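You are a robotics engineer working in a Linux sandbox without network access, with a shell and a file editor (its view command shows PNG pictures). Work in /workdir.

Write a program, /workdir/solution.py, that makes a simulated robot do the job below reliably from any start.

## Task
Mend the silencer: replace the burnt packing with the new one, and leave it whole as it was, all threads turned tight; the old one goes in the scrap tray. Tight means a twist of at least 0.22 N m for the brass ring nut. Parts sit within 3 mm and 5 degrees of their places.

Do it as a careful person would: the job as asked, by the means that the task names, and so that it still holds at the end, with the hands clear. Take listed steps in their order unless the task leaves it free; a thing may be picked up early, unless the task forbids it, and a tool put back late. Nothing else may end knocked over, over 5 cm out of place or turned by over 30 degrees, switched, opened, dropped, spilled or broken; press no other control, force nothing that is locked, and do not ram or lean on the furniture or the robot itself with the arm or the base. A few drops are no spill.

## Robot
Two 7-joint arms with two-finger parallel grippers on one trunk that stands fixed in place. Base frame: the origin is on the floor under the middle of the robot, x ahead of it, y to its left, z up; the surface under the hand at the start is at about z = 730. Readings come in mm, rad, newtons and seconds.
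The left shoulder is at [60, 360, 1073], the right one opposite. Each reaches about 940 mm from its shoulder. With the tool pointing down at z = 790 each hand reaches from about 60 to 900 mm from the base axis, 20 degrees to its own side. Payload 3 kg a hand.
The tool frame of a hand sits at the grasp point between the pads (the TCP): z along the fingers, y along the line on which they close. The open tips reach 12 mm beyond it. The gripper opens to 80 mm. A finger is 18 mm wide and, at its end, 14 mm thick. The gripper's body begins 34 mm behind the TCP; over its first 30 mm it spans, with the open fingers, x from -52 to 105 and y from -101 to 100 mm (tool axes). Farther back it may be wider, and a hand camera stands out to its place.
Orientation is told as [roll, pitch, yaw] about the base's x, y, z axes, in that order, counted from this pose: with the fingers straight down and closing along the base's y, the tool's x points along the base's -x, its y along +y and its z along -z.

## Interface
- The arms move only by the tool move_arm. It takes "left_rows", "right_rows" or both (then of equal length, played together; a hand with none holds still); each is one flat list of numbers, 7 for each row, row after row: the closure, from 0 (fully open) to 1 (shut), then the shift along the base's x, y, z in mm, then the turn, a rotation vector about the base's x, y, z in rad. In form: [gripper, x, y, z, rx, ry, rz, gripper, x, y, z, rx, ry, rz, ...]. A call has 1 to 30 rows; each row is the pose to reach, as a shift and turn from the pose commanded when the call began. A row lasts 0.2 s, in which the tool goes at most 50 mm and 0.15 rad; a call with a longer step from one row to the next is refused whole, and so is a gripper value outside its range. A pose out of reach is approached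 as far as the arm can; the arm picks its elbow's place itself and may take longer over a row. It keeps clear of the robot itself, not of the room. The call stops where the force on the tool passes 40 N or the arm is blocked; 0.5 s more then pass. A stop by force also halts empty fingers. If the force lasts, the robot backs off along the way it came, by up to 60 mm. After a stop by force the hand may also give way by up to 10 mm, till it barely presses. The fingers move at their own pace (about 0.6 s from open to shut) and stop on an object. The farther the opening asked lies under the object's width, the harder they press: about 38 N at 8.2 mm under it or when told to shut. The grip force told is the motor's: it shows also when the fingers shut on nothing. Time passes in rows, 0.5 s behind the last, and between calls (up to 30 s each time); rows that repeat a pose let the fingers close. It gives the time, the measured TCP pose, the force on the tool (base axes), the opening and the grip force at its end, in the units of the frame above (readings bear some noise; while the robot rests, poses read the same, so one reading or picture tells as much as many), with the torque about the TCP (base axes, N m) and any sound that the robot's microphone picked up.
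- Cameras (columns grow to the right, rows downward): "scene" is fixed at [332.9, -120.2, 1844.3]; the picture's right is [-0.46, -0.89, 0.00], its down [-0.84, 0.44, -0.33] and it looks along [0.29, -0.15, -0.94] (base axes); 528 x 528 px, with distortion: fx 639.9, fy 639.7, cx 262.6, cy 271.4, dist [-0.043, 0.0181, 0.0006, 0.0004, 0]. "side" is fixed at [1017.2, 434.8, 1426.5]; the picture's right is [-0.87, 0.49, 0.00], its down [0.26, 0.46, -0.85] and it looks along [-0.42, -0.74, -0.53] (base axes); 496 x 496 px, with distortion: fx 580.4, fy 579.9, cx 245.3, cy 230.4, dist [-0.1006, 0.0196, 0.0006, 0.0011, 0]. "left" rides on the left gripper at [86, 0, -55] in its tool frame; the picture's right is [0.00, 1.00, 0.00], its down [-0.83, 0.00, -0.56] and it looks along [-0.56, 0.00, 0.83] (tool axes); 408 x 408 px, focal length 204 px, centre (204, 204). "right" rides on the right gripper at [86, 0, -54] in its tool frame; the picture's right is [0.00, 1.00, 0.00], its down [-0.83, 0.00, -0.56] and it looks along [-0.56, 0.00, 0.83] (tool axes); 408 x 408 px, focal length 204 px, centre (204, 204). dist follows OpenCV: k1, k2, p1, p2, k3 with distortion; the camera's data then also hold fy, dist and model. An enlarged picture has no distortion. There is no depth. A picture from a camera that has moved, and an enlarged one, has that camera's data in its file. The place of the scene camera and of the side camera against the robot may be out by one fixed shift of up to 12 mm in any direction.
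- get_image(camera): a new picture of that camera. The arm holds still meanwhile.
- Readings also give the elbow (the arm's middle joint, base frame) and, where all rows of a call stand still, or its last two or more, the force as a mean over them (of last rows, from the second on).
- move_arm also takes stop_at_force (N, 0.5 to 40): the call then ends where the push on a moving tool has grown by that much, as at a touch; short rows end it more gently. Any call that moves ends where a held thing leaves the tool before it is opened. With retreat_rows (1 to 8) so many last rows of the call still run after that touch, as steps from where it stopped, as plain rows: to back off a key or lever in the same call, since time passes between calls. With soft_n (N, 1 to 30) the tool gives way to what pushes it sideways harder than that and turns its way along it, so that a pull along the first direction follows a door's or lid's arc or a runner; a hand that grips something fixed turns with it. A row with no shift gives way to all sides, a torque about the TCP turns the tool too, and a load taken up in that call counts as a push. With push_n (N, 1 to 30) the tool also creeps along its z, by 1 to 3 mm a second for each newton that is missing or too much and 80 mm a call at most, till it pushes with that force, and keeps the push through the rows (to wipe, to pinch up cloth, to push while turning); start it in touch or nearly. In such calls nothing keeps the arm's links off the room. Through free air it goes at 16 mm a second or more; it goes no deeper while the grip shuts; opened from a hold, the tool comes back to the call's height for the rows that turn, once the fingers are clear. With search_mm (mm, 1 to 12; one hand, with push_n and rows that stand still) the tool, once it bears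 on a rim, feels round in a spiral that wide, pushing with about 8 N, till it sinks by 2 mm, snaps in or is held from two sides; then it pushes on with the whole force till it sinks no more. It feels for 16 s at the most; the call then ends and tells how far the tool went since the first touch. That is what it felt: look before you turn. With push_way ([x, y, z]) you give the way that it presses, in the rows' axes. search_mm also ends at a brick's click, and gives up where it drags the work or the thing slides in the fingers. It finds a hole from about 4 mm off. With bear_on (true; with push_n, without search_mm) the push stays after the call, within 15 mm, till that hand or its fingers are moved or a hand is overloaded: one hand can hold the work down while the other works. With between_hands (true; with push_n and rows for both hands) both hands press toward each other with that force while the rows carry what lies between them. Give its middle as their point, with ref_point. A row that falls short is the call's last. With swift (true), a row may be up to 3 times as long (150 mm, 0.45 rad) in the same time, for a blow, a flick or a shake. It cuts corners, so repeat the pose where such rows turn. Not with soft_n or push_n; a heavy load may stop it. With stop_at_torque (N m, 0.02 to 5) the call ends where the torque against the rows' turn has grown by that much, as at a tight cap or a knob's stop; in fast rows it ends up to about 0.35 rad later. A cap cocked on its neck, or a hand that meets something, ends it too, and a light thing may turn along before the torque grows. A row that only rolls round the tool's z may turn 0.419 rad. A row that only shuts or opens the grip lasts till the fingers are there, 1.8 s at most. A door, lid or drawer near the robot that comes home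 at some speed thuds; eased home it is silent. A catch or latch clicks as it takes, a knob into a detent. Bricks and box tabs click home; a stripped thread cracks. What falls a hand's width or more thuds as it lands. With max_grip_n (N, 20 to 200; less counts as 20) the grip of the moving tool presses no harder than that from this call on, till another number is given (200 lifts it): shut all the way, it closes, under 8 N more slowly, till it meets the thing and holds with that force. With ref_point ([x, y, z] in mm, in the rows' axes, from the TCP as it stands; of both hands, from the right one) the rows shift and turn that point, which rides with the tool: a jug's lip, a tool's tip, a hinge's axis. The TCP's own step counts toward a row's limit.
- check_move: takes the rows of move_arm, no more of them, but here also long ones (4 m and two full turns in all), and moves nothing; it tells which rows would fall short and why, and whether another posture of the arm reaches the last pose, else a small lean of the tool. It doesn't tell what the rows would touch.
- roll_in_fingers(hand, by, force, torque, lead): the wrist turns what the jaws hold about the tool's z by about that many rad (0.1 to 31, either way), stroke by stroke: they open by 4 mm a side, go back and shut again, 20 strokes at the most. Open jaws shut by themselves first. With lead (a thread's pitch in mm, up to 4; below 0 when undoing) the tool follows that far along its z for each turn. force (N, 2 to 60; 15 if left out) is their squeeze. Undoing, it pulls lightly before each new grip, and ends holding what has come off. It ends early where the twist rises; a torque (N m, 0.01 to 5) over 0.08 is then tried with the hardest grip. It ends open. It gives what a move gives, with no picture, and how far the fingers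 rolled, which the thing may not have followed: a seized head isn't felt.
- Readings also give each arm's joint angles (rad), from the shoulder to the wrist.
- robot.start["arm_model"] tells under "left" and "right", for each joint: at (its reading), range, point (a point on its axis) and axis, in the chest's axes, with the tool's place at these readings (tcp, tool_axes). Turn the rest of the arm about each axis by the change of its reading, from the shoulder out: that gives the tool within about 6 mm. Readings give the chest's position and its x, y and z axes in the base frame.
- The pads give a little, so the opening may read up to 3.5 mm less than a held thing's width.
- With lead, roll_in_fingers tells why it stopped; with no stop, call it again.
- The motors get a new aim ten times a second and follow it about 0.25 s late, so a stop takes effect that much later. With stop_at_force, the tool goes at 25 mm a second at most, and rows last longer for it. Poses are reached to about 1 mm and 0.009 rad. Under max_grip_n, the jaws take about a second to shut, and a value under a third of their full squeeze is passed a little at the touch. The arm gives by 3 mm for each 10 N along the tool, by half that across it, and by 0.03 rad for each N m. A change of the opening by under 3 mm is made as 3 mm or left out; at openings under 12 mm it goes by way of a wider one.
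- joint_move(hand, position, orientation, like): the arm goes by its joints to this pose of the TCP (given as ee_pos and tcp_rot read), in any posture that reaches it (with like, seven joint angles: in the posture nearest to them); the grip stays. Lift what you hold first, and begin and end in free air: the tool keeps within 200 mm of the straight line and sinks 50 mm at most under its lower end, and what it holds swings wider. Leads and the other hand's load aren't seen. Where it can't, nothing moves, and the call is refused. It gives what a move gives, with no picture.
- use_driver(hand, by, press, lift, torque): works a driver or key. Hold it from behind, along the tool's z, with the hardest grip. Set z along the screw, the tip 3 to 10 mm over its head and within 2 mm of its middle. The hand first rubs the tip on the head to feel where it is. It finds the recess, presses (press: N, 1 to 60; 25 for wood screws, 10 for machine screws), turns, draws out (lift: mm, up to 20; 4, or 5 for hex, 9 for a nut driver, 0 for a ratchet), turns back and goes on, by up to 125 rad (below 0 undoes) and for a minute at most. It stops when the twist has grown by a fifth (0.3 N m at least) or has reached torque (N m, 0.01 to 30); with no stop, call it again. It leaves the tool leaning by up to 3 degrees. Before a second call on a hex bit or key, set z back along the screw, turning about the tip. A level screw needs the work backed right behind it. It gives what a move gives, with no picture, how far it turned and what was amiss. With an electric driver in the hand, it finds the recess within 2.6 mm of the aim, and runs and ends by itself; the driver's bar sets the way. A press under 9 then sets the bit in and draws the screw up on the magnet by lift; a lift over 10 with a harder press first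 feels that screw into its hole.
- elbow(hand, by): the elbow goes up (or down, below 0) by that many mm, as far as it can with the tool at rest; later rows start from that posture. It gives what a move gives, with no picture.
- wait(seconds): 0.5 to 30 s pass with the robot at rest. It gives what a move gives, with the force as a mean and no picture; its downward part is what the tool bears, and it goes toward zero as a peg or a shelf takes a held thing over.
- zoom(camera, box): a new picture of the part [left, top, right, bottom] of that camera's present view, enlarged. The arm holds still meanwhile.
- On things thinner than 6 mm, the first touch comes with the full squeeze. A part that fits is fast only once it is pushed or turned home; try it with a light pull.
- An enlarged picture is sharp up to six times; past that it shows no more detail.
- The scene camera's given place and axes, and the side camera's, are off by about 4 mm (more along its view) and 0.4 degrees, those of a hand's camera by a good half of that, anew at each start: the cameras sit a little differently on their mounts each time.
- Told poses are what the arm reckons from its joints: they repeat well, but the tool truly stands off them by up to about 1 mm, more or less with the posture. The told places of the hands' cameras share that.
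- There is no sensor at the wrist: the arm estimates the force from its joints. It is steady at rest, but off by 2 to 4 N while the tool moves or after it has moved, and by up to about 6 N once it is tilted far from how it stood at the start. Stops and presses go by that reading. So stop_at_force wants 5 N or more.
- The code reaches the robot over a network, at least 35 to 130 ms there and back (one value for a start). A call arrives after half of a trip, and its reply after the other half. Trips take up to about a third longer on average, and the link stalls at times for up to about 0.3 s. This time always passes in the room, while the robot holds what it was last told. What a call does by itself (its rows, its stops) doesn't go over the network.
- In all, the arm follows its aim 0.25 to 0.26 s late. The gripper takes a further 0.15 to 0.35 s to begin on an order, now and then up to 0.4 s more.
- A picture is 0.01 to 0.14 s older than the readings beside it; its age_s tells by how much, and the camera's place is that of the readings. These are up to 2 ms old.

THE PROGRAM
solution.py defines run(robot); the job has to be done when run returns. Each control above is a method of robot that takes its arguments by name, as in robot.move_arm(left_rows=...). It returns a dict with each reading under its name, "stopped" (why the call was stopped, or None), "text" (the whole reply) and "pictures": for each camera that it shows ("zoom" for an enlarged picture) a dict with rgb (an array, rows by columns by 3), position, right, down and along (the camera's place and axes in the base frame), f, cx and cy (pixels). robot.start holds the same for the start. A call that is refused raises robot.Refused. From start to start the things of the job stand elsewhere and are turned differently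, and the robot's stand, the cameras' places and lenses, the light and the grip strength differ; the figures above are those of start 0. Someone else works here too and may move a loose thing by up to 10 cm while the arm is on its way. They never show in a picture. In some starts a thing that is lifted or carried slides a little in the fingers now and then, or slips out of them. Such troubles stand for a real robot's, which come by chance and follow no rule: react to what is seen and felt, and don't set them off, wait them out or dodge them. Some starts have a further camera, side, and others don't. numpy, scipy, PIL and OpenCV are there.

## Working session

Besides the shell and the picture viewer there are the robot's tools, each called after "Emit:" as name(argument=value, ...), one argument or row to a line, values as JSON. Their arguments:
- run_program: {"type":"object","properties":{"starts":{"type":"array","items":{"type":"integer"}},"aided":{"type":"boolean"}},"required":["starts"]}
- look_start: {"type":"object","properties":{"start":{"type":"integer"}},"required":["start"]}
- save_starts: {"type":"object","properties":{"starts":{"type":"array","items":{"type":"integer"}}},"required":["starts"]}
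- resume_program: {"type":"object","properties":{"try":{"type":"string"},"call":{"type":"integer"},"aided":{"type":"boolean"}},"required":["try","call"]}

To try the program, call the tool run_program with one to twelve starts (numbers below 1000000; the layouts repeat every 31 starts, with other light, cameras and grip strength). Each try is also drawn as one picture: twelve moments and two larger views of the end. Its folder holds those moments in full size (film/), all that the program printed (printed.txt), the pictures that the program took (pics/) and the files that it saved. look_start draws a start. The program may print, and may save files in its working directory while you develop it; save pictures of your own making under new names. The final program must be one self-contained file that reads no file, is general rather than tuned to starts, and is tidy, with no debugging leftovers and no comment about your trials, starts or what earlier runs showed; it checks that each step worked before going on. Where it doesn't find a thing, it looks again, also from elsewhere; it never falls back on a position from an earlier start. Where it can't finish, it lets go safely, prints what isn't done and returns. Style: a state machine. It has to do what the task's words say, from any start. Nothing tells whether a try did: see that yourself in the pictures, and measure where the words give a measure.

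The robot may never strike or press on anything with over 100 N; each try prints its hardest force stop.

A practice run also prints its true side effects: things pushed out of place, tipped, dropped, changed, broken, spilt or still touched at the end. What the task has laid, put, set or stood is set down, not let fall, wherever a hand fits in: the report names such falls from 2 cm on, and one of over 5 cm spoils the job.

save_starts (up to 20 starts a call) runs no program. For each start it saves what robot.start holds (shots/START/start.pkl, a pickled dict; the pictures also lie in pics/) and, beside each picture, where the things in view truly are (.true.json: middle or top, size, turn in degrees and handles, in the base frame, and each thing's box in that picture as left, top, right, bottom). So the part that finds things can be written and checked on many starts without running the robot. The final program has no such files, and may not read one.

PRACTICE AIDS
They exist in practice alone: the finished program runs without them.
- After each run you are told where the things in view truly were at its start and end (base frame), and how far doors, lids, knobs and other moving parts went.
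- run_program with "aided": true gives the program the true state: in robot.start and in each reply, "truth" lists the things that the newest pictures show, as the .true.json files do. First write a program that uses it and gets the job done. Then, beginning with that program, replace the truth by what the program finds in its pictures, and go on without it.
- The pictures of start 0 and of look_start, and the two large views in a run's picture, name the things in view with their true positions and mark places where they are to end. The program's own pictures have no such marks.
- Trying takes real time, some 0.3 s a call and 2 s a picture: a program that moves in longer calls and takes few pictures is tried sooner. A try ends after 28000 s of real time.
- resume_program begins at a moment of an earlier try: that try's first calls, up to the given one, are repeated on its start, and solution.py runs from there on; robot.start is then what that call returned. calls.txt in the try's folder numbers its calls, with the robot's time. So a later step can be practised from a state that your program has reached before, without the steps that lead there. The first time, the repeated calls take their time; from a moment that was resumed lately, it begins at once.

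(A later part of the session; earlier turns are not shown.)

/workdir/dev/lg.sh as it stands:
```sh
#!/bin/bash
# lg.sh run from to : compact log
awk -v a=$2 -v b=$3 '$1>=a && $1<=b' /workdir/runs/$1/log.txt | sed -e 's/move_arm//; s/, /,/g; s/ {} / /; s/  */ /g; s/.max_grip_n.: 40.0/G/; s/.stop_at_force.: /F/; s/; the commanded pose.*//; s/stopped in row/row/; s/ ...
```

```bash
cd /workdir/dev; ./lg.sh 027_start21 171 226 170 | grep -v "== straighten\|== decide" ; ./lg.sh 027_start21 392 405 250
```

```text
171 492s fit end cap sup 0.93 n 138 [758.8,-254.3,900.4] lean 0.4 ERR [-1.2,0.7,0.4] 0 tint 1.00
171 492s fit end cap sup 0.48 n 230 [759.4,-254.3,900.9] lean 177.2 ERR [-0.6,0.7,0.9] 0 tint 1.00
171 492s fit end cap sup 0.93 n 138 [758.9,-254.3,900.3] lean 0.0 ERR [-1.1,0.7,0.3] 0 tint 1.00
171 492s !! FLIP end cap
171 492s == reach end cap upside down on the tube
173 495s 1 {G} [759.3,-255.0,960.1] [-0.004,-0.004,0.154] F [0.3,-0.1,2.5] w 78.8 q7 0.005 el [302.0,-326.0,1289.0] 
174 500s 18 [759.1,-255.0,958.4] [-0.004,0.95,-1.684] F [-0.3,0.5,4.8] w 78.8 q7 1.072 el [311.0,-387.0,1280.0] 
174 500s == grasp end cap on its side on the bench
175 501s 3 [759.1,-255.0,958.4] [-0.004,0.95,-1.684] F [-0.3,0.4,4.8] w 78.8 q7 1.072 el [311.0,-387.0,1280.0] 
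176 506s 21 {F7.0} [759.2,-254.7,913.3] [-0.004,0.95,-1.684] F [-1.2,0.3,5.5] w 78.8 q7 1.014 el [325.0,-389.0,1261.0] 
177 508s 1 {G} [759.4,-254.8,913.4] [-0.005,0.95,-1.684] F [-0.4,0.1,5.1] w 56.0 q7 1.016 el [326.0,-389.0,1261.0] 
177 508s == lift end cap on its side on the bench
178 511s 14 {F25.0} [758.9,-254.1,970.7] [-0.004,0.95,-1.684] F [0.6,0.4,2.6] w 56.0 q7 1.089 el [307.0,-387.0,1285.0] 
179 511s fit end cap sup 0.86 n 94 [757.6,-254.0,957.4] lean 3.0 ERR [-1.4,1.0,0.4] 0 tint 1.00
179 511s == carry end cap on its side on the bench
181 517s 24 [736.2,-513.3,814.9] [0.004,-0.672,-1.82] F [0.5,1.2,2.6] w 56.0 q7 1.902 el [356.0,-284.0,1188.0] 
181 517s == align end cap on its side on the bench
182 517s fit end cap sup 0.86 n 94 [731.7,-525.4,815.9] lean 89.6 ERR [-1.3,1.6,-0.1] 93 tint 0.96
182 517s fit end cap sup 0.84 n 93 [731.7,-525.4,816.0] lean 89.9 ERR [-1.3,1.6,-0.0] 93 tint 0.96
183 518s 3 [736.2,-514.5,814.4] [0.005,-0.672,-1.82] F [-0.1,2.2,2.5] w 56.0 q7 1.901 el [356.0,-285.0,1188.0] 
183 518s == set_down end cap on its side on the bench
184 524s 27 {F7.0} [736.9,-514.4,757.7] [0.004,-0.672,-1.82] F [0.4,1.3,2.4] w 56.0 q7 1.936 el [369.0,-288.0,1151.0] row 26: TOUCH
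184 524s == release end cap on its side on the bench
185 526s 1 {G} [736.9,-514.4,757.8] [0.005,-0.672,-1.82] F [0.2,1.3,2.9] w 79.0 q7 1.936 el [369.0,-288.0,1151.0] 
185 526s SLID blue end cap [-11.0,0.0,7.0] [-40.0,1.0,53.0] at [ 722. -577. 741.] tilt 0 release
186 528s 8 [736.7,-514.1,807.5] [0.005,-0.672,-1.82] F [0.8,0.5,3.6] w 79.0 q7 1.904 el [358.0,-285.0,1183.0] 
187 528s fit end cap sup 0.18 n 149 [732.8,-525.0,758.6] lean 90.2 ERR [10.8,52.0,17.6] 0 tint 0.00
187 528s fit end cap sup 0.17 n 261 [726.7,-525.6,759.5] lean 90.8 ERR [4.7,51.4,18.5] 0 tint 0.05
188 532s 15 [729.1,-508.3,1000.3] [-0.005,0.002,-0.661] F [-0.4,1.1,2.2] w 79.0 q7 0.379 el [280.0,-386.0,1313.0] 
189 533s elbow 0 {'hand': 'right','by': 150} [729.0,-508.3,1000.2] [-0.005,0.002,-0.661] F [-0.4,1.1,2.1] w 79.0 q7 0.379 el [280.0,-386.0,1313.0] ['right hand out of rea
189 533s !! straighten ['right hand out of reach,approached as far as the arm can: row 1']
189 533s == search end cap on its side on the bench
190 535s 6 [653.8,-462.4,1080.6] [0.002,-0.002,-0.683] F [-0.8,-0.5,3.6] w 79.0 q7 0.483 el [191.0,-373.0,1372.0] 
191 535s fit end cap sup 0.99 n 189 [719.8,-574.4,741.2] lean 0.5 ERR [-2.2,2.6,0.2] 0 tint 1.00
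191 535s fit end cap sup 0.72 n 217 [713.1,-566.4,762.9] lean 82.4 ERR [-8.9,10.6,21.9] 0 tint 0.99
191 535s fit end cap sup 0.42 n 208 [726.3,-563.4,758.1] lean 89.2 ERR [4.3,13.6,17.1] 0 tint 0.94
191 535s fit end cap sup 0.40 n 206 [701.5,-572.1,757.7] lean 88.3 ERR [-20.5,4.9,16.7] 0 tint 0.85
191 535s fit end cap sup 0.30 n 189 [724.3,-597.5,741.5] lean 1.0 ERR [2.3,-20.5,0.5] 0 tint 0.74
191 535s fit end cap sup 0.35 n 204 [718.4,-545.1,758.0] lean 92.3 ERR [-3.6,31.9,17.0] 0 tint 0.63
192 540s 8 [691.3,-547.5,891.8] [0.007,-0.003,-0.768] F [-0.7,1.1,2.9] w 79.0 q7 0.375 el [292.0,-399.0,1300.0] 
193 544s 17 {F7.0} [691.3,-547.4,822.0] [0.007,-0.003,-0.768] F [-0.3,1.6,3.2] w 79.0 q7 0.354 el [318.0,-404.0,1268.0] 
195 544s fit end cap sup 0.93 n 191 [720.6,-575.4,741.6] lean 0.2 ERR [-1.4,1.6,0.6] 0 tint 1.00
195 544s fit end cap sup 0.42 n 262 [722.7,-578.2,737.9] lean 176.2 ERR [0.7,-1.2,-3.1] 0 tint 1.00
195 544s fit end cap sup 0.93 n 191 [720.6,-575.5,741.5] lean 0.0 ERR [-1.4,1.5,0.5] 0 tint 1.00
196 544s == reach end cap upside down on the tube
198 547s 1 {G} [691.3,-547.4,822.0] [0.007,-0.003,-0.768] F [-0.1,1.7,3.2] w 79.0 q7 0.354 el [318.0,-404.0,1268.0] 
199 550s 12 [720.9,-575.0,896.0] [0.004,-0.504,-1.623] F [-0.6,1.3,1.7] w 79.0 q7 1.527 el [324.0,-322.0,1261.0] 
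200 555s 22 {F7.0} [721.0,-575.9,797.2] [0.002,-0.504,-1.623] F [-0.2,1.3,2.5] w 79.0 q7 1.569 el [355.0,-324.0,1208.0] 
201 555s fit end cap sup 0.92 n 193 [721.2,-575.3,741.2] lean 0.2 ERR [-0.8,1.7,0.2] 0 tint 0.99
201 555s fit end cap sup 0.47 n 244 [721.2,-579.6,738.1] lean 175.0 ERR [-0.8,-2.6,-2.9] 0 tint 1.00
201 555s fit end cap sup 0.93 n 193 [721.2,-575.3,741.2] lean 0.0 ERR [-0.8,1.7,0.2] 0 tint 0.99
201 555s == grasp end cap on its side on the bench
202 557s 3 [721.0,-575.9,797.2] [0.002,-0.504,-1.623] F [-0.1,1.4,2.5] w 79.0 q7 1.569 el [355.0,-324.0,1208.0] 
203 562s 23 {F7.0} [721.1,-575.7,745.8] [0.002,-0.504,-1.623] F [-1.1,2.1,4.4] w 79.0 q7 1.593 el [369.0,-327.0,1174.0] 
204 564s 1 {G} [721.1,-575.6,745.8] [0.004,-0.504,-1.623] F [-1.3,2.4,4.2] w 56.8 q7 1.593 el [369.0,-327.0,1174.0] 
204 564s == lift end cap on its side on the bench
205 568s 13 {F25.0} [721.2,-575.2,800.8] [0.004,-0.504,-1.623] F [-1.5,2.5,1.1] w 56.8 q7 1.566 el [354.0,-323.0,1209.0] 
206 568s fit end cap sup 0.96 n 145 [720.0,-575.5,795.8] lean 0.3 ERR [-1.0,1.5,-0.2] 0 tint 0.65
206 568s fit end cap sup 0.96 n 147 [720.0,-575.4,795.9] lean 0.2 ERR [-1.0,1.6,-0.1] 0 tint 0.65
206 568s == carry end cap on its side on the bench
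206 568s !! setback there is no way to set the end cap down as it is held
206 568s == recover end cap on its side on the bench
207 570s wait 0 {'seconds': 1.5} [721.2,-575.3,800.7] [0.004,-0.504,-1.623] F [-1.4,2.4,1.0] w 56.8 q7 1.566 el [354.0,-323.0,1209.0] 
207 570s == lift end cap on its side on the bench
208 572s 3 {F25.0} [721.2,-575.3,800.7] [0.004,-0.504,-1.623] F [-1.3,2.3,1.0] w 56.8 q7 1.566 el [354.0,-323.0,1209.0] 
209 572s fit end cap sup 0.99 n 147 [720.0,-575.3,795.9] lean 0.2 ERR [-1.0,1.7,-0.1] 0 tint 0.63
209 572s fit end cap sup 0.99 n 147 [720.0,-575.3,795.9] lean 0.2 ERR [-1.0,1.7,-0.1] 0 tint 0.63
209 572s == carry end cap on its side on the bench
209 572s !! setback there is no way to set the end cap down as it is held
209 572s == recover end cap on its side on the bench
210 574s wait 0 {'seconds': 1.5} [721.2,-575.3,800.7] [0.004,-0.504,-1.623] F [-1.3,2.5,1.1] w 56.8 q7 1.566 el [354.0,-323.0,1209.0] 
210 574s == lift end cap bench
211 575s 3 {F25.0} [721.2,-575.3,800.7] [0.004,-0.504,-1.623] F [-1.4,2.5,1.0] w 56.8 q7 1.566 el [354.0,-323.0,1209.0] 
212 575s fit end cap sup 1.00 n 147 [720.0,-575.3,795.9] lean 0.2 ERR [-1.0,1.7,-0.1] 0 tint 0.63
212 575s fit end cap sup 1.00 n 147 [720.0,-575.3,795.9] lean 0.2 ERR [-1.0,1.7,-0.1] 0 tint 0.63
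212 575s == carry end cap bench
214 578s 8 [733.3,-525.7,800.8] [0.004,-0.504,-1.033] F [1.1,1.3,1.2] w 56.8 q7 1.189 el [342.0,-329.0,1235.0] 
214 578s == align end cap bench
215 578s fit end cap sup 0.97 n 146 [732.4,-525.6,796.2] lean 0.2 ERR [-1.6,1.4,0.2] 0 tint 0.68
215 578s fit end cap sup 0.97 n 146 [732.4,-525.5,796.2] lean 0.2 ERR [-1.6,1.5,0.2] 0 tint 0.68
216 580s 3 [733.3,-525.7,800.7] [0.004,-0.504,-1.033] F [1.3,1.2,1.4] w 56.8 q7 1.189 el [342.0,-329.0,1235.0] 
216 580s == set_down end cap bench
217 585s 24 {F7.0} [733.2,-525.9,746.3] [0.004,-0.504,-1.033] F [0.4,2.0,3.3] w 56.8 q7 1.215 el [360.0,-328.0,1197.0] 
217 585s == release end cap bench
218 586s 1 {G} [733.2,-525.8,746.4] [0.004,-0.504,-1.033] F [0.2,2.2,4.1] w 78.8 q7 1.215 el [360.0,-328.0,1197.0] 
219 589s 8 [732.3,-525.8,796.5] [0.004,-0.504,-1.033] F [1.1,1.5,1.5] w 78.8 q7 1.182 el [343.0,-327.0,1232.0] 
220 589s fit end cap sup 0.91 n 195 [732.8,-525.7,741.5] lean 0.2 ERR [-1.2,1.3,0.5] 0 tint 1.00
220 589s fit end cap sup 0.50 n 242 [734.7,-529.4,738.5] lean 175.1 ERR [0.7,-2.4,-2.5] 0 tint 1.00
220 589s fit end cap sup 0.90 n 195 [732.8,-525.7,741.5] lean 0.0 ERR [-1.2,1.3,0.5] 0 tint 1.00
221 592s 10 [731.7,-525.4,999.8] [0.003,-0.003,-0.681] F [-1.1,0.8,3.7] w 78.8 q7 0.384 el [282.0,-397.0,1310.0] 
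222 593s elbow 0 {'hand': 'right','by': 150} [731.7,-525.4,999.6] [0.003,-0.005,-0.681] F [-1.0,0.7,3.8] w 78.8 q7 0.386 el [282.0,-397.0,1310.0] ['right hand out of reac
222 593s !! straighten ['right hand out of reach,approached as far as the arm can: row 1']
222 593s == reach end cap upside down on the tube
224 595s 1 {G} [731.8,-525.4,999.7] [0.003,-0.005,-0.681] F [-0.9,0.8,3.6] w 78.8 q7 0.386 el [282.0,-397.0,1310.0] 
225 600s 25 [733.9,-525.8,899.8] [-0.002,0.951,2.117] F [0.3,0.7,3.0] w 78.8 q7 -0.941 el [300.0,-345.0,1294.0] 
226 606s 23 {F7.0} [733.7,-525.9,797.8] [-0.002,0.95,2.115] F [-0.3,2.7,3.5] w 78.8 q7 -0.719 el [344.0,-338.0,1233.0] 
392 922s 14 {F25.0} [597.0,-322.2,813.5] [0.007,0.365,1.641] F [-0.3,1.2,0.5] w 56.0 q7 -0.967 el [269.0,-331.0,1322.0] 
393 922s fit end cap sup 0.97 n 213 [596.1,-322.4,814.0] lean 90.2 ERR [-0.9,1.6,-0.0] 90 tint 0.98
393 922s fit end cap sup 0.98 n 213 [596.1,-322.4,814.0] lean 90.2 ERR [-0.9,1.6,-0.0] 90 tint 0.98
393 922s == carry end cap tube
395 930s 30 [704.1,-277.7,936.1] [0.838,-0.182,-1.714] F [-0.3,2.3,0.6] w 56.0 q7 -2.822 el [247.0,-340.0,1340.0] 
396 934s 17 [758.9,-254.7,958.1] [0.002,-1.208,-0.114] F [-1.2,1.9,3.5] w 56.0 q7 -3.506 el [266.0,-312.0,1322.0] 
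396 934s == align end cap tube
397 934s fit end cap sup 0.95 n 218 [757.1,-254.0,956.7] lean 0.2 ERR [-1.9,1.0,-0.3] 0 tint 0.90
397 934s fit end cap sup 0.96 n 219 [757.1,-254.0,956.7] lean 0.1 ERR [-1.9,1.0,-0.3] 0 tint 0.90
398 935s 3 [759.6,-254.9,957.8] [0.004,-1.208,-0.114] F [-1.5,2.6,3.4] w 56.0 q7 -3.506 el [266.0,-312.0,1322.0] 
398 935s == set_down end cap tube
399 940s 21 {F7.0} [760.2,-254.7,911.0] [0.004,-1.208,-0.114] F [-0.9,0.7,4.0] w 56.0 q7 -3.435 el [286.0,-306.0,1302.0] 
399 940s == release end cap tube
400 941s 1 {G} [760.2,-254.7,911.0] [0.004,-1.208,-0.114] F [-1.0,0.5,5.0] w 79.0 q7 -3.435 el [286.0,-306.0,1302.0] 
400 941s SLID blue end cap [1.0,-0.0,0.0] [10.0,-0.0,4.0] at [ 760. -255. 900.] tilt 0 release
401 943s 8 [760.7,-254.4,960.6] [0.004,-1.208,-0.114] F [-2.4,2.7,2.6] w 79.0 q7 -3.505 el [265.0,-311.0,1322.0] 
402 943s fit end cap sup 1.00 n 76 [758.4,-254.0,900.1] lean 0.4 ERR [-1.6,1.0,0.1] 0 tint 0.79
402 943s fit end cap sup 0.74 n 132 [758.4,-254.0,903.2] lean 179.7 ERR [-1.6,1.0,3.2] 0 tint 0.63
402 943s fit end cap sup 0.99 n 76 [758.4,-254.1,900.2] lean 0.0 ERR [-1.6,0.9,0.2] 0 tint 0.79
402 943s == straighten end cap tube
403 946s 12 [736.4,-251.0,960.4] [0.009,-0.611,-0.115] F [-1.6,1.2,3.5] w 79.0 q7 -3.108 el [305.0,-248.0,1258.0] ['right hand out of reach,approached as far as the arm can: row 6 (row 6: joint 6 at its end (1 is at the shoulder); short by 6.0 mm and
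403 946s !! straighten ['right hand out of reach,approached as far as the arm can: row 6 (row 6: joint 6 at its en']
404 947s elbow 0 {'hand': 'right','by': 150} [736.4,-251.0,960.4] [0.007,-0.611,-0.114] F [-1.8,1.3,3.5] w 79.0 q7 -3.108 el [305.0,-248.0,1258.0] ['right hand out of reach,approached as far as the arm can: row 1']
404 947s !! straighten ['right hand out of reach,approached as far as the arm can: row 1']
404 947s == decide end cap tube
404 947s == reach ring nut tube
```

```bash
cd /workdir; cat > solution.py <<'EOF'
import numpy as np, math
def run(robot):
    s=robot.start; p=np.array(s['right_ee_pos']); print(p,s['right_tcp_rot'],s['right_joint angles'],s['right_elbow'])
    d=np.array([-150,-20,1130-p[2]]); rows=[]
    for k in range(1,9): rows+=[0.0,0,0,d[2]*k/8,0,0,0]
    for k in range(1,7): rows+=[0.0,d[0]*k/6,d[1]*k/6,d[2],0,0,0]
    r=robot.move_arm(right_rows=[float(x) for x in rows]); print(r['text'])
    p=np.array(r['right_ee_pos']); b=math.atan2(p[1]+360,p[0]-60)
    r=robot.joint_move(hand='right',position=p.tolist(),orientation=[0,0,b],like=[b,0.3,0,1.6,0,1.2,0]); print(r['text'])
EOF
```

```text
(no output)
```

Emit:
resume_program(
  try="027_start21",
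  call=402,
)

```text
start 21: the program ran to its end; ended at 953 s after 2 calls; force stops 0; side effects: none; picture: runs/028_start21/film.png
truly, at the start (base frame, mm): new packing middle [800.0, -80.0, 786.0], turned -12.0 degrees; silencer sleeve middle [760.0, -255.0, 832.0], turned -90.0 degrees; blue end cap middle [760.0, -255.0, 900.0], turned -90.0 degrees; brass ring nut middle [760.0, -255.0, 918.0], turned -90.0 degrees; scrap tray top [616.0, -179.0, 734.0], turned -92.0 degrees; large white bulb middle [580.0, 133.0, 757.0], turned -90.0 degrees; small orange bulb middle [580.0, 85.0, 754.0], turned -90.0 degrees; small orange bulb middle [580.0, 37.0, 754.0], turned -90.0 degrees
truly, at the end (base frame, mm): new packing middle [760.0, -255.0, 831.0], turned -54.0 degrees; silencer sleeve middle [760.0, -255.0, 832.0], turned -90.0 degrees; blue end cap middle [760.0, -255.0, 900.0], turned 5.0 degrees; brass ring nut middle [685.0, -394.0, 737.0], turned -48.0 degrees; burnt packing middle [620.0, -177.0, 790.0], turned -66.0 degrees; scrap tray top [616.0, -179.0, 734.0], turned -92.0 degrees; scrap tray middle [616.0, -179.0, 747.0], turned -92.0 degrees
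[ 760.7 -254.6  960.6] [0.003, -1.207, -0.113] [0.288, 0.45, -0.134, 1.904, -2.574, 0.452, -3.505] [265.0, -311.0, 1321.8]
t: 946.9
left_ee_pos: [330.5, 200.1, 1179.6]
left_tcp_rot: [0.0, 0.002, 0.0]
left_wrist_force: [0.1, 0.0, -1.1]
left_wrist_torque: [0.08, -0.01, 0.04]
left_width: 80.0
left_finger_force: 0.1
left_joint angles: [0.415, -0.791, 0.086, 2.487, 0.061, 1.445, 0.468]
left_elbow: [-95.0, 420.9, 1354.0]
right_ee_pos: [610.9, -275.2, 1130.5]
right_tcp_rot: [0.01, -1.208, -0.12]
right_wrist_force: [-0.2, 0.9, 5.9]
right_wrist_torque: [-0.04, 0.55, -0.22]
right_width: 79.0
right_finger_force: 0.1
right_joint angles: [2.22, 0.389, -2.124, 2.255, -2.705, 0.08, -3.204]
right_elbow: [68.0, -254.0, 1381.9]
right joints allow a turn about the tool's z of: [5.76, -0.524]
chest position: [0.2, 0.0, 1073.1]
chest axes: [[1.0, -0.0001, -0.0002], [0.0001, 1.0, 0.0], [0.0002, 0.0, 1.0]]
t: 952.6
left_ee_pos: [330.1, 200.0, 1179.7]
left_tcp_rot: [0.0, 0.0, 0.0]
left_wrist_force: [-1.6, 1.2, -0.7]
left_wrist_torque: [-0.02, -0.21, 0.19]
left_width: 80.0
left_finger_force: 0.1
left_joint angles: [0.415, -0.791, 0.086, 2.487, 0.061, 1.443, 0.468]
left_elbow: [-95.0, 420.9, 1354.0]
right_ee_pos: [611.0, -275.2, 1130.8]
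right_tcp_rot: [-0.003, 0.003, 0.15]
right_wrist_force: [-1.0, -0.3, 1.4]
right_wrist_torque: [0.12, -0.07, -0.07]
right_width: 79.0
right_finger_force: 0.1
right_joint angles: [0.852, -0.009, -0.695, 1.92, -0.009, 1.23, 0.009]
right_elbow: [140.0, -349.1, 1389.0]
chest position: [-0.1, 0.0, 1073.1]
chest axes: [[1.0, 0.0, 0.0001], [0.0, 1.0, 0.0], [-0.0001, 0.0, 1.0]]
```

```bash
cd /workdir; ls; ls dev dev/src; wc -l dev/src/*; cat dev/build.sh; cat dev/src/10_geometry.py dev/src/40_arm.py
```

```text
dev
pics
runs
shots
solution.py
start0
dev:
build.sh
c_drop.py
c_flip.py
common.py
e1.py
e10.py
e11.py
e12.py
e13.py
e14.py
e15.py
e2.py
e3.py
e4.py
e5.py
e6.py
e7.py
e8.py
e9.py
ed.py
harness.py
lg.sh
m1.png
m2.png
m3.png
mont.py
ov.py
p1.py
p2.py
p3.py
p4.py
p5.py
p6.py
plain_023.py
src
src_018
src_019
src_023
summ.py
t.png
t1.py
t10.py
t11.py
t12.py
t13.py
t14.py
t15.py
t16.py
t17.py
t18.py
t19.py
t2.py
t20.py
t21.py
t22.py
t3.py
t4.py
t5.py
t6.py
t7.py
t8.py
t9.py
tile.py
xlib.py

dev/src:
10_geometry.py
20_view.py
30_bench.py
40_arm.py
50_grips.py
55_scout.py
60_job.py
  217 dev/src/10_geometry.py
  272 dev/src/20_view.py
  302 dev/src/30_bench.py
  299 dev/src/40_arm.py
  221 dev/src/50_grips.py
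  112 dev/src/55_scout.py
  476 dev/src/60_job.py
 1899 total
#!/bin/bash
# build.sh         -> final program;  build.sh dev [config.py] -> with the harness
cd /workdir; cat dev/src/*.py > solution.py
if [ "$1" = dev ]; then cat dev/harness.py >> solution.py; [ -n "$2" ] && cat dev/$2 >> solution.py; fi
python3 -m py_compile solution.py && wc -l solution.py; rm -rf __pycache__
"""Repack the silencer: nut, cap, sleeve and burnt packing off; new packing, sleeve, cap, nut on.

Lengths are in mm and angles in rad, in the base frame unless said otherwise. The file goes from
the shapes of the things over seeing, the map of the bench, the arm and the choice of grips to
the state machine that does the job.
"""
import collections
import itertools
import math
from dataclasses import dataclass, field

import cv2
import numpy as np
from scipy import ndimage
from scipy.spatial.transform import Rotation, Slerp

UP = np.array([0.0, 0.0, 1.0])


def unit(v):
    v = np.asarray(v, float)
    return v / np.maximum(np.linalg.norm(v, axis=-1, keepdims=True), 1e-9)


def turn(rotvec):
    return Rotation.from_rotvec(rotvec).as_matrix()


def rotvec_of(matrix):
    return Rotation.from_matrix(matrix).as_rotvec()


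def rotvec_between(a, b):
    """The least turn that takes direction a to direction b."""
    axis = np.cross(a, b)
    size = np.linalg.norm(axis, axis=-1, keepdims=True)
    return np.where(size > 1e-9, unit(axis), (1, 0, 0)) * np.arctan2(size, np.sum(a * b, -1, keepdims=True))


def turn_between(a, b):
    return turn(rotvec_between(a, b))


def heading(angle):
    """The level direction(s) at these angles from the base's x."""
    return np.stack([np.cos(angle), np.sin(angle), np.zeros_like(angle)], -1)


def at_height(p, z):
    return np.array([p[0], p[1], z], float)


def flat_distance(a, b):
    return np.linalg.norm(np.asarray(a)[..., :2] - np.asarray(b)[..., :2], axis=-1)


# ---------------------------------------------------------------------------------------------
# The things. All parts are round, so a pose is a centre and an axis.
# ---------------------------------------------------------------------------------------------

SIDE, TOP, BOTTOM = (1.0, 0.0), (0.0, 1.0), (0.0, -1.0)
CONE, UNDER_BAND, BEVEL = (0.27, 0.96), (0.96, -0.27), (0.707, -0.707)


@dataclass(frozen=True)
class Shape:
    """A body of revolution; heights count from its centre, along its axis.

    wall: from where to where it has its full radius.
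    rings: its edges as (radius, height, faces); a ring shows where one of its faces, each given
    by its normal (outward, upward), looks toward the camera.
    """
    name: str
    tint: str
    radius: float
    length: float
    bore: float
    wall: tuple
    rings: tuple
    ends_alike: bool = True


def pipe(name, tint, radius, length, bore, chamfer, funnel):
    """A pipe whose ends are alike; chamfer and funnel are its outer and inner bevels."""
    h = length / 2
    rings = []
    for sign, end in ((1, TOP), (-1, BOTTOM)):
        bevel = (0.707, 0.707 * sign)
        rings += [(radius, sign * (h - chamfer), (SIDE, bevel if chamfer else end)),
                  (bore + funnel, sign * h, (end,))]
        if chamfer:
            rings.append((radius - chamfer, sign * h, (end, bevel)))
        if funnel:
            rings.append((bore, sign * (h - funnel), ((-0.707, 0.707 * sign),)))
    return Shape(name, tint, radius, length, bore, (chamfer - h, h - chamfer), tuple(rings))


NUT = pipe("ring nut", "yellow", 17.9, 14.0, 10.2, 1.0, 0.0)
SLEEVE = pipe("sleeve", "steel", 28.5, 130.0, 26.5, 0.0, 0.8)
NEW = pipe("new packing", "white", 25.1, 112.0, 11.5, 1.1, 1.5)
OLD = pipe("burnt packing", "black", 25.1, 112.0, 11.5, 1.1, 1.5)
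CAP = Shape("end cap", "blue", 28.5, 22.0, 11.0, (-3.0, 6.0),
            ((28.5, 6.0, (SIDE, CONE)), (28.5, -3.0, (SIDE, UNDER_BAND)), (11.0, 11.0, (TOP,)),
             (26.0, -9.0, (UNDER_BAND, BEVEL)), (24.5, -11.0, (BEVEL, BOTTOM)), (12.2, -11.0, (BOTTOM,))),
            ends_alike=False)
ONE_WAY = (CAP, NUT)  # these fit only the right way up

BENCH_LEVEL = 730.0  # roughly; the silencer's measured height gives it exactly

# The silencer's core tube stands on a plate. Heights count from the bench.
SEAT = {OLD: 101.0, NEW: 101.0, SLEEVE: 102.0, CAP: 170.0, NUT: 188.0}
MENDED = [NEW, SLEEVE, CAP, NUT]
TUBE_RADIUS, TUBE_TOP = 11.0, 196.0
PLATE_RADIUS, PLATE_FACE, PLATE_TOP = 66.0, 10.0, 16.0
COLLAR_RADIUS, COLLAR_TOP = 29.0, 45.0
PITCH, THREAD_LENGTH = 1.5, 6.0
TRAY_LENGTH, TRAY_WIDTH, TRAY_RIM, TRAY_FLOOR = 160.0, 110.0, 35.0, 4.0


@dataclass
class Pose:
    centre: np.ndarray
    axis: np.ndarray = field(default_factory=UP.copy)

    @property
    def lean(self):
        """The angle between the axis and the vertical, whichever end is up."""
        return math.acos(min(1.0, abs(self.axis[2])))

    def moved(self, rotation, shift):
        return Pose(rotation @ self.centre + shift, rotation @ self.axis)

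    def differs(self, other, shift, angle):
        return bool(np.linalg.norm(self.centre - other.centre) > shift or self.axis @ other.axis < math.cos(angle))


def half_height(shape, axes):
    """How far a shape with its axis along axes (..., 3) reaches above or below its centre."""
    rise = np.minimum(np.abs(axes[..., 2]), 1.0)
    return shape.length / 2 * rise + shape.radius * np.sqrt(1 - rise ** 2)


def spine(shape, pose):
    """Points on a shape's axis that come within its radius of all of it, seen from above."""
    span = pose.axis * max(shape.length / 2 - shape.radius / 2, 0)
    return np.linspace(pose.centre - span, pose.centre + span, 5)


def facing(centres, axes, eye):
    """The eye's distance from and height along each axis, and two directions across the axis,
    the first toward the eye."""
    offset = eye - centres
    up = np.sum(offset * axes, -1)
    across = offset - up[:, None] * axes + 1e-6
    toward = unit(across)
    return np.linalg.norm(across, axis=-1), up, toward, np.cross(axes, toward)


def outline(shape, centres, axes, eye, spacing):
    """The edges of a shape in N poses as seen from eye: points, tangents and which face the eye."""
    far, up, e1, e2 = facing(centres, axes, eye)
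    points, tangents, shown = [], [], []
    for radius, height, faces in shape.rings:
        count = max(8, int(2 * math.pi * radius / spacing))
        angle = (np.arange(count) + 0.5) * 2 * math.pi / count
        cos, sin = np.cos(angle)[None, :, None], np.sin(angle)[None, :, None]
        out = cos * e1[:, None] + sin * e2[:, None]
        points.append(centres[:, None] + radius * out + height * axes[:, None])
        tangents.append(cos * e2[:, None] - sin * e1[:, None])
        toward = far[:, None] * cos[..., 0] - radius, (up - height)[:, None]
        shown.append(np.any([a * toward[0] + b * toward[1] > 0.04 * np.hypot(*toward)
                             for a, b in faces], axis=0))
    low, high = shape.wall
    count = max(1, int((high - low) / spacing))
    heights = low + (np.arange(count) + 0.5) * (high - low) / count
    cos = np.minimum(shape.radius / far, 1.0)[:, None]
    for sign in (1, -1):
        foot = centres + shape.radius * (cos * e1 + sign * np.sqrt(1 - cos ** 2) * e2)
        points.append(foot[:, None] + heights[None, :, None] * axes[:, None])
        tangents.append(np.repeat(axes[:, None], count, 1))
        shown.append(np.repeat(cos < 0.98, count, 1))
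    return np.concatenate(points, 1), np.concatenate(tangents, 1), np.concatenate(shown, 1)


def skin(shape, centres, axes, eye):
    """Points (N, M, 3) that the eye sees in the shape's own colour: on its wall and near end."""
    _, up, e1, e2 = facing(centres, axes, eye)
    spots = [(0.85 * shape.radius, angle, np.full(len(up), height))
             for angle in (-0.8, 0.0, 0.8) for height in np.linspace(*shape.wall, 6)[1:-1]]
    if shape.radius - shape.bore > 5:
        spots += [((shape.radius + shape.bore) / 2, angle, np.sign(up) * 0.45 * shape.length)
                  for angle in np.arange(8) * math.pi / 4]
    return np.stack([centres + radius * (math.cos(angle) * e1 + math.sin(angle) * e2)
                     + height[:, None] * axes for radius, angle, height in spots], 1)


def behind_box(points, eye, low, high):
    """Whether a box hides the points from the eye."""
    ray = points - eye
    ray = np.where(np.abs(ray) < 1e-9, 1e-9, ray)
    a, b = (np.asarray(low) - eye) / ray, (np.asarray(high) - eye) / ray
    enter, leave = np.minimum(a, b).max(-1), np.maximum(a, b).min(-1)
    return (enter < leave) & (enter < 1) & (leave > 0)


def behind_post(points, eye, post):
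    """Whether an upright cylinder (x, y, radius, foot, top) hides the points from the eye."""
    x, y, radius, foot, top = post
    ray, start = points - eye, eye[:2] - (x, y)
    a = np.maximum(np.sum(ray[..., :2] ** 2, -1), 1e-9)
    b = ray[..., :2] @ start
    root = np.sqrt(np.maximum(b * b - a * (start @ start - radius ** 2), 0))
    rise = np.where(np.abs(ray[..., 2]) < 1e-9, 1e-9, ray[..., 2])
    c, d = (foot - eye[2]) / rise, (top - eye[2]) / rise
    enter = np.maximum((-b - root) / a, np.minimum(c, d))
    leave = np.minimum((-b + root) / a, np.maximum(c, d))
    return (enter < leave) & (enter < 0.999) & (leave > 0)


# ---------------------------------------------------------------------------------------------
# The arm and its cameras
# ---------------------------------------------------------------------------------------------

FINGERS_DOWN = np.diag([-1.0, 1.0, -1.0])
FULL_OPENING, FINGER_TIP = 80.0, 12.0
ELBOW_ROOM = 80.0  # how far outside of its shoulder the elbow may go; no camera shows what is there
TOO_MUCH = 1000.0  # the strain of a move that can't be made
SWEEP, DESCENT = 41, 4  # poses on the way to a point over a goal, and on the way down from there
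BRISK, STEADY, SLOW = 40.0, 20.0, 2.5  # mm a row


class Setback(Exception):
    """A step didn't work; the job goes on from what is known."""


def tool_at(bearing, tilt=0.0):
    """Fingers down, the camera on the robot's side, then tilted to point along the bearing."""
    return turn(bearing * UP) @ turn([0, -tilt, 0]) @ FINGERS_DOWN


def sweeps(tcp, tool, tcps, tools):
    """Straight ways from one tool pose to N others, as SWEEP times 2 N poses: they turn the short
    way round, and the long way. Where both ends have the same side up, so has all between them."""
    pivots = np.where((tools[:, 2] @ tool[2] > 0.9)[:, None], tool[2], UP)
    tips = rotvec_between(pivots @ tool.T, np.einsum("nij,nj->ni", tools, pivots))
    twists = np.sum(rotvec_of((turn(tips) @ tool).transpose(0, 2, 1) @ tools) * pivots, 1, keepdims=True)
    twists = np.vstack([twists * pivots, (twists - np.copysign(2 * math.pi, twists)) * pivots])
    tcps, tips = np.tile(tcps, (2, 1)), np.tile(tips, (2, 1))
    return [(tcp + share * (tcps - tcp), turn(share * tips) @ tool @ turn(share * twists))
            for share in np.linspace(0, 1, SWEEP)]


class Chain:
    """A model of an arm's links, for N postures at a time."""

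    def __init__(self, model, chest, tcp, tool):
        self.zero, self.range = np.array(model["at"]), np.array(model["range"])
        self.points, self.axes = np.add(chest, model["point"]), unit(model["axis"])
        self.tcp, self.tool = tcp, tool

    def place(self, joints):
        """A point on each joint's axis, these axes, the TCP and the tool's axes."""
        rotation, shift = np.tile(np.eye(3), (len(joints), 1, 1)), 0.0
        points, axes = [], []
        for point, axis, angles in zip(self.points, self.axes, (joints - self.zero).T):
            points.append(rotation @ point + shift)
            axes.append(rotation @ axis)
            rotation = rotation @ turn(np.outer(angles, axis))
            shift = points[-1] - rotation @ point
        return np.stack(points, 1), np.stack(axes, 1), rotation @ self.tcp + shift, rotation @ self.tool

    def follow(self, joints, poses):
        """Joint angles, points, axes and the TCP at each pose. Like the robot, the model gets from
        one pose to the next by the least motion of its joints."""
        points, axes, tcp, tool = self.place(joints)
        for tcps, tools in poses:
            error = np.hstack([(tcps - tcp) / 1000, np.cross(tool, tools, axis=1).sum(2) / 2])
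            motion = np.dstack([np.cross(axes, tcp[:, None] - points) / 1000, axes])
            gram = motion.transpose(0, 2, 1) @ motion + 1e-4 * np.eye(6)
            joints = joints + (motion @ np.linalg.solve(gram, error[..., None]))[..., 0]
            points, axes, tcp, tool = self.place(joints)
            yield joints, points, axes, tcp


@dataclass
class Rehearsal:
    """N moves as the arm would make them: how awkward each is, and pose by pose, the joints, the
    tool and the forearm. A forearm's frame lies at the wrist, with x toward the elbow."""
    strain: np.ndarray
    joints: np.ndarray
    tcps: np.ndarray
    tools: np.ndarray
    wrists: np.ndarray
    forearms: np.ndarray


class Arm:
    def __init__(self, robot, side):
        self.robot, self.side = robot, side
        self.read(robot.start)
        self.chain = Chain(robot.start["arm_model"][side], robot.start["chest position"], self.tcp, self.tool)
        self.shoulder = self.chain.points[1]
        self.outward = math.copysign(1, self.shoulder[1])
        self.resting_place = np.array([330.0, 200 * self.outward, 1180.0])
        self.closure = 1 - min(self.opening / FULL_OPENING, 1.0)
        self.camera = Camera(robot, side, self)

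    def read(self, reply, aim=None):
        """Take the readings. aim: the commanded pose, where that isn't the measured one."""
        self.tcp = np.array(reply[f"{self.side}_ee_pos"], float)
        self.tool = Rotation.from_euler("xyz", reply[f"{self.side}_tcp_rot"]).as_matrix() @ FINGERS_DOWN
        self.opening = reply[f"{self.side}_width"]
        self.joints = np.array(reply[f"{self.side}_joint angles"], float)
        self.stopped = reply["stopped"] or ""
        self.aim = (self.tcp, self.tool) if aim is None or self.stopped else aim

    def bearing(self, point):
        return math.atan2(point[1] - self.shoulder[1], point[0] - self.shoulder[0])

    def elbow_aside(self):
        """How far the elbow is from the upright plane through shoulder and wrist."""
        elbow, wrist = self.chain.place(self.joints[None])[0][0, [3, 5]] - self.shoulder
        return abs(elbow @ unit(np.cross(UP, wrist)))

    def rehearse(self, tcps, tools, rises=0.0, start=None):
        """Try in the model to go straight to rises mm over N poses and down to them, each turning
        the better way round. start: (joints, TCP, tool axes), if not those of now."""
        joints, *here = start or (self.joints, self.tcp, self.tool)
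        rises = np.outer(rises, UP)
        poses = sweeps(*here, tcps + rises, tools)
        poses += [(np.tile(tcps + share * rises, (2, 1)), poses[-1][1])
                  for share in np.linspace(1, 0, DESCENT)]
        joints = np.tile(joints, (2 * len(tcps), 1))
        joints, points, axes, reached = map(np.array, zip(*self.chain.follow(joints, poses)))
        tcps, tools = map(np.array, zip(*poses))
        elbows, wrists = points[:, :, 3] - self.shoulder, points[:, :, 5] - self.shoulder
        spare = np.minimum(joints - self.chain.range[:, 0], self.chain.range[:, 1] - joints).min(-1)
        strain = np.abs(np.diff(joints, axis=0)).sum((0, 2)) + 3 * np.abs(joints[-1, :, 6])
        for value, easy, most, weight in ((np.linalg.norm(wrists, axis=-1), 650, 708, 0.5),
                                          (self.outward * elbows[..., 1], 40, ELBOW_ROOM, 0.5),
                                          (-spare, -0.7, -0.1, 20),
                                          (np.linalg.norm(reached - tcps, axis=-1), 5, 20, 0.5)):
            at_end, on_way = value[-DESCENT:].max(0), value.max(0) - np.maximum(value[0] - most, 0)
            strain += weight * (np.maximum(at_end - easy, 0) + np.maximum(on_way - most, 0))
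            strain += TOO_MUCH * ((at_end > most) | (on_way > most + 2 / weight))
        x = axes[:, :, 4] * np.sign(np.sum(axes[:, :, 4] * (elbows - wrists), -1, keepdims=True))
        forearms = np.stack([x, axes[:, :, 5], np.cross(x, axes[:, :, 5])], -1)
        short, long = np.arange(len(strain)).reshape(2, -1)
        better = np.where(strain[short] <= strain[long], short, long)
        return Rehearsal(strain[better], *(a[:, better] for a in (joints, tcps, tools, points[:, :, 5], forearms)))

    def sweep(self, tcp, tool):
        """TCPs, tool axes, wrists and forearms on the straight way to a pose."""
        move = self.rehearse(tcp[None], tool[None])
        return [a[:SWEEP, 0] for a in (move.tcps, move.tools, move.wrists, move.forearms)]

    def rows(self, poses):
        """The rows for poses (TCP, tool axes); their turns may run on past half a turn."""
        rows, last = [], np.zeros(3)
        for tcp, tool in poses:
            rotvec = rotvec_of(tool @ self.aim[1].T)
            last = min(rotvec, rotvec - 2 * math.pi * unit(rotvec), key=lambda v: np.linalg.norm(v - last))
            rows += [float(value) for value in (self.closure, *(tcp - self.aim[0]), *last)]
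        return rows

    def reaches(self, tcp, tool, rise):
        """Whether the robot agrees that the arm can go to rise mm over a pose, and down to it."""
        poses = list(zip(*self.sweep(tcp + rise * UP, tool)[:2]))[4::4] + [(tcp, tool)]
        try:
            return "fall short" not in self.robot.check_move(**{f"{self.side}_rows": self.rows(poses)})["text"]
        except self.robot.Refused:
            return False

    def play(self, poses, **options):
        """One row for each pose (TCP, tool axes); whether they ran without a stop."""
        self.read(self.robot.move_arm(**{f"{self.side}_rows": self.rows(poses)}, **options), poses[-1])
        return not self.stopped

    def follow(self, stops, step, **options):
        """Go through poses at step mm a row, and come to rest; whether nothing stopped the arm."""
        corners = [self.aim] + list(stops)
        tcps = np.array([tcp for tcp, _ in corners])
        tools = Rotation.from_matrix([tool for _, tool in corners])
        turns = (tools[1:] * tools[:-1].inv()).magnitude()
        lengths = np.maximum(np.linalg.norm(np.diff(tcps, axis=0), axis=1) / step,
                             turns / min(0.13, 0.005 * step))
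        times = np.append(0, np.cumsum(lengths + 1e-6))
        ticks = np.linspace(0, times[-1], math.ceil(times[-1]) + 1)[1:]
        poses = list(zip(np.column_stack([np.interp(ticks, times, column) for column in tcps.T]),
                         Slerp(times, tools)(ticks).as_matrix())) + 2 * corners[-1:]
        return all(self.play(poses[first:first + 30], **options) for first in range(0, len(poses), 30))

    def move(self, stops, step=BRISK):
        """Go through poses in free air. If the arm meets something, it goes back part of the way."""
        way = [self.aim] + list(stops)
        if self.follow(stops, step):
            return
        trouble = self.stopped
        if "blocked" in trouble or "limit" in trouble:
            gaps = [np.linalg.norm(tcp - self.tcp) for tcp, _ in way]
            behind = way[:max(np.argmin(gaps), 1)]
            self.follow([pose for pose, gap in zip(behind, gaps) if gap < 100][::-1] or behind[-1:], STEADY)
        raise Setback(f"the arm was stopped: {trouble}")

    def rise(self, height):
        self.move([(self.aim[0] + height * UP, self.aim[1])], STEADY / 2)

    def glide(self, tcp, tool):
        """Go straight to a pose, high over the bench."""
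        self.move(list(zip(*self.sweep(tcp, tool)[:2])))

    def glances(self):
        """Views of what lies before the robot, taken from close to it."""
        for bearing in (-0.6, 0.0, 0.6):
            self.glide(self.resting_place + (120, 0, 0), tool_at(bearing))
            yield self.camera.look()

    def settle(self, tcp, tool):
        """Go to a pose close by, as exactly as the arm can."""
        for _ in range(3):
            self.move([(tcp, tool)], STEADY / 2)
            if flat_distance(tcp, self.tcp) < 0.9 and np.linalg.norm(rotvec_of(tool @ self.tool.T)) < 0.01:
                return
            self.aim = self.tcp, self.tool
        if np.linalg.norm(tcp - self.tcp) > 2.5:
            raise Setback("the arm doesn't get where it should")

    def slide(self, z, force, step=SLOW):
        """Go straight up or down to this height; whether something stopped the tool on the way."""
        tcp, tool = self.aim
        if self.follow([(at_height(tcp, z), tool)], step, stop_at_force=force):
            return False
        if "something outside" in self.stopped:
            trouble = self.stopped
            self.follow([(tcp, tool)], STEADY / 2)
            raise Setback(f"the arm was stopped: {trouble}")
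        if "row's line" in self.stopped:
            self.aim = at_height(tcp, self.tcp[2]), tool
        return True

    def lower(self, z, step=SLOW):
        """Go down to this height unless something is in the way; whether the tool got there."""
        return any(not self.slide(z, force, step) or self.tcp[2] < z + 1.5 for force in (7.0, 10.0))

    def feel_down(self):
        """Feel round for the opening that the held part has missed."""
        self.play([self.aim], push_n=8.0, search_mm=4.0, push_way=[0, 0, -1])
        self.aim = self.tcp, self.tool

    def rub(self, shift):
        """Move level while pressing down lightly."""
        tcp, tool = self.aim
        shares = np.clip(np.arange(-3, 27) / max(np.linalg.norm(shift) / 4, 1), 0, 1)
        self.play([(tcp + share * shift, tool) for share in shares], push_n=7.0, push_way=[0, 0, -1])
        self.aim = self.tcp, self.tool

    def set_jaws(self, opening):
        self.closure = 1 - min(opening / FULL_OPENING, 1.0)
        self.play([self.aim], max_grip_n=GRIP_FORCE)

    def holds(self, part):
        return self.closure > 0.99 and abs(self.opening - 2 * part.radius) < 5

    def wound_up(self, point, way):
        """The tool's axes over a point from which half a turn and more about its z, one way (1) or the
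        other (-1), keeps joint 7 near the middle of its range, so that the elbow stays put."""
        middle = self.chain.range[6].mean() * np.sign(self.chain.axes[6] @ self.chain.tool[:, 2])
        return tool_at(self.bearing(point) - middle + way * 1.8)

    def twist(self, by, force, **options):
        """Roll the ring nut in the fingers, following its thread."""
        self.read(self.robot.roll_in_fingers(hand=self.side, by=by, force=force,
                                             lead=math.copysign(PITCH, by), **options))
        self.closure = 1.0 if self.opening < 2 * NUT.radius + 2 else 1 - self.opening / FULL_OPENING
        return self.stopped

    def wait(self, seconds):
        self.read(self.robot.wait(seconds=seconds), self.aim)

    def raise_elbow(self):
        self.read(self.robot.elbow(hand=self.side, by=150))


class Camera:
    def __init__(self, robot, name, arm=None):
        self.robot, self.name, self.arm = robot, name, arm
        self.mount = np.zeros(6)
        self.bench_tone = None
        self.first = self.view_of(robot.start["pictures"][name])

    def view_of(self, picture):
        hand = self.arm and (self.arm.tcp, self.arm.tool, self.arm.opening)
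        return View(picture, hand, self.mount, USUAL_BENCH_TONE if self.bench_tone is None else self.bench_tone)

    def look(self):
        view = self.view_of(self.robot.get_image(camera=self.name)["pictures"][self.name])
        if self.bench_tone is None:
            self.bench_tone = view.find_bench_tone()
            if self.bench_tone is not None:
                view.bench_tone = self.bench_tone
        return view

    def look_at(self, shape, pose, slack):
        """An enlarged view of a shape, with slack mm of room around it."""
        ring = (shape.radius + slack) * heading(np.arange(12) * math.pi / 6)
        reach = (shape.length / 2 + slack) * UP
        points = np.vstack([ring + reach, ring - reach]) @ turn_between(UP, pose.axis).T + pose.centre
        if self.arm:
            tcp, tool, _ = self.first.hand
            points = (points - self.arm.tcp) @ self.arm.tool @ tool.T + tcp
        size = self.first.size
        pixels = np.clip(self.first.project(points), 0, size)
        half = np.clip(np.ptp(pixels, axis=0).max(), size.min() / 4, size.min()) / 2
        middle = np.clip((pixels.min(0) + pixels.max(0)) / 2, half, size - half)
        box = [int(round(v)) for v in (*(middle - half), *(middle + half))]
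        return self.view_of(self.robot.zoom(camera=self.name, box=box)["pictures"]["zoom"])
```

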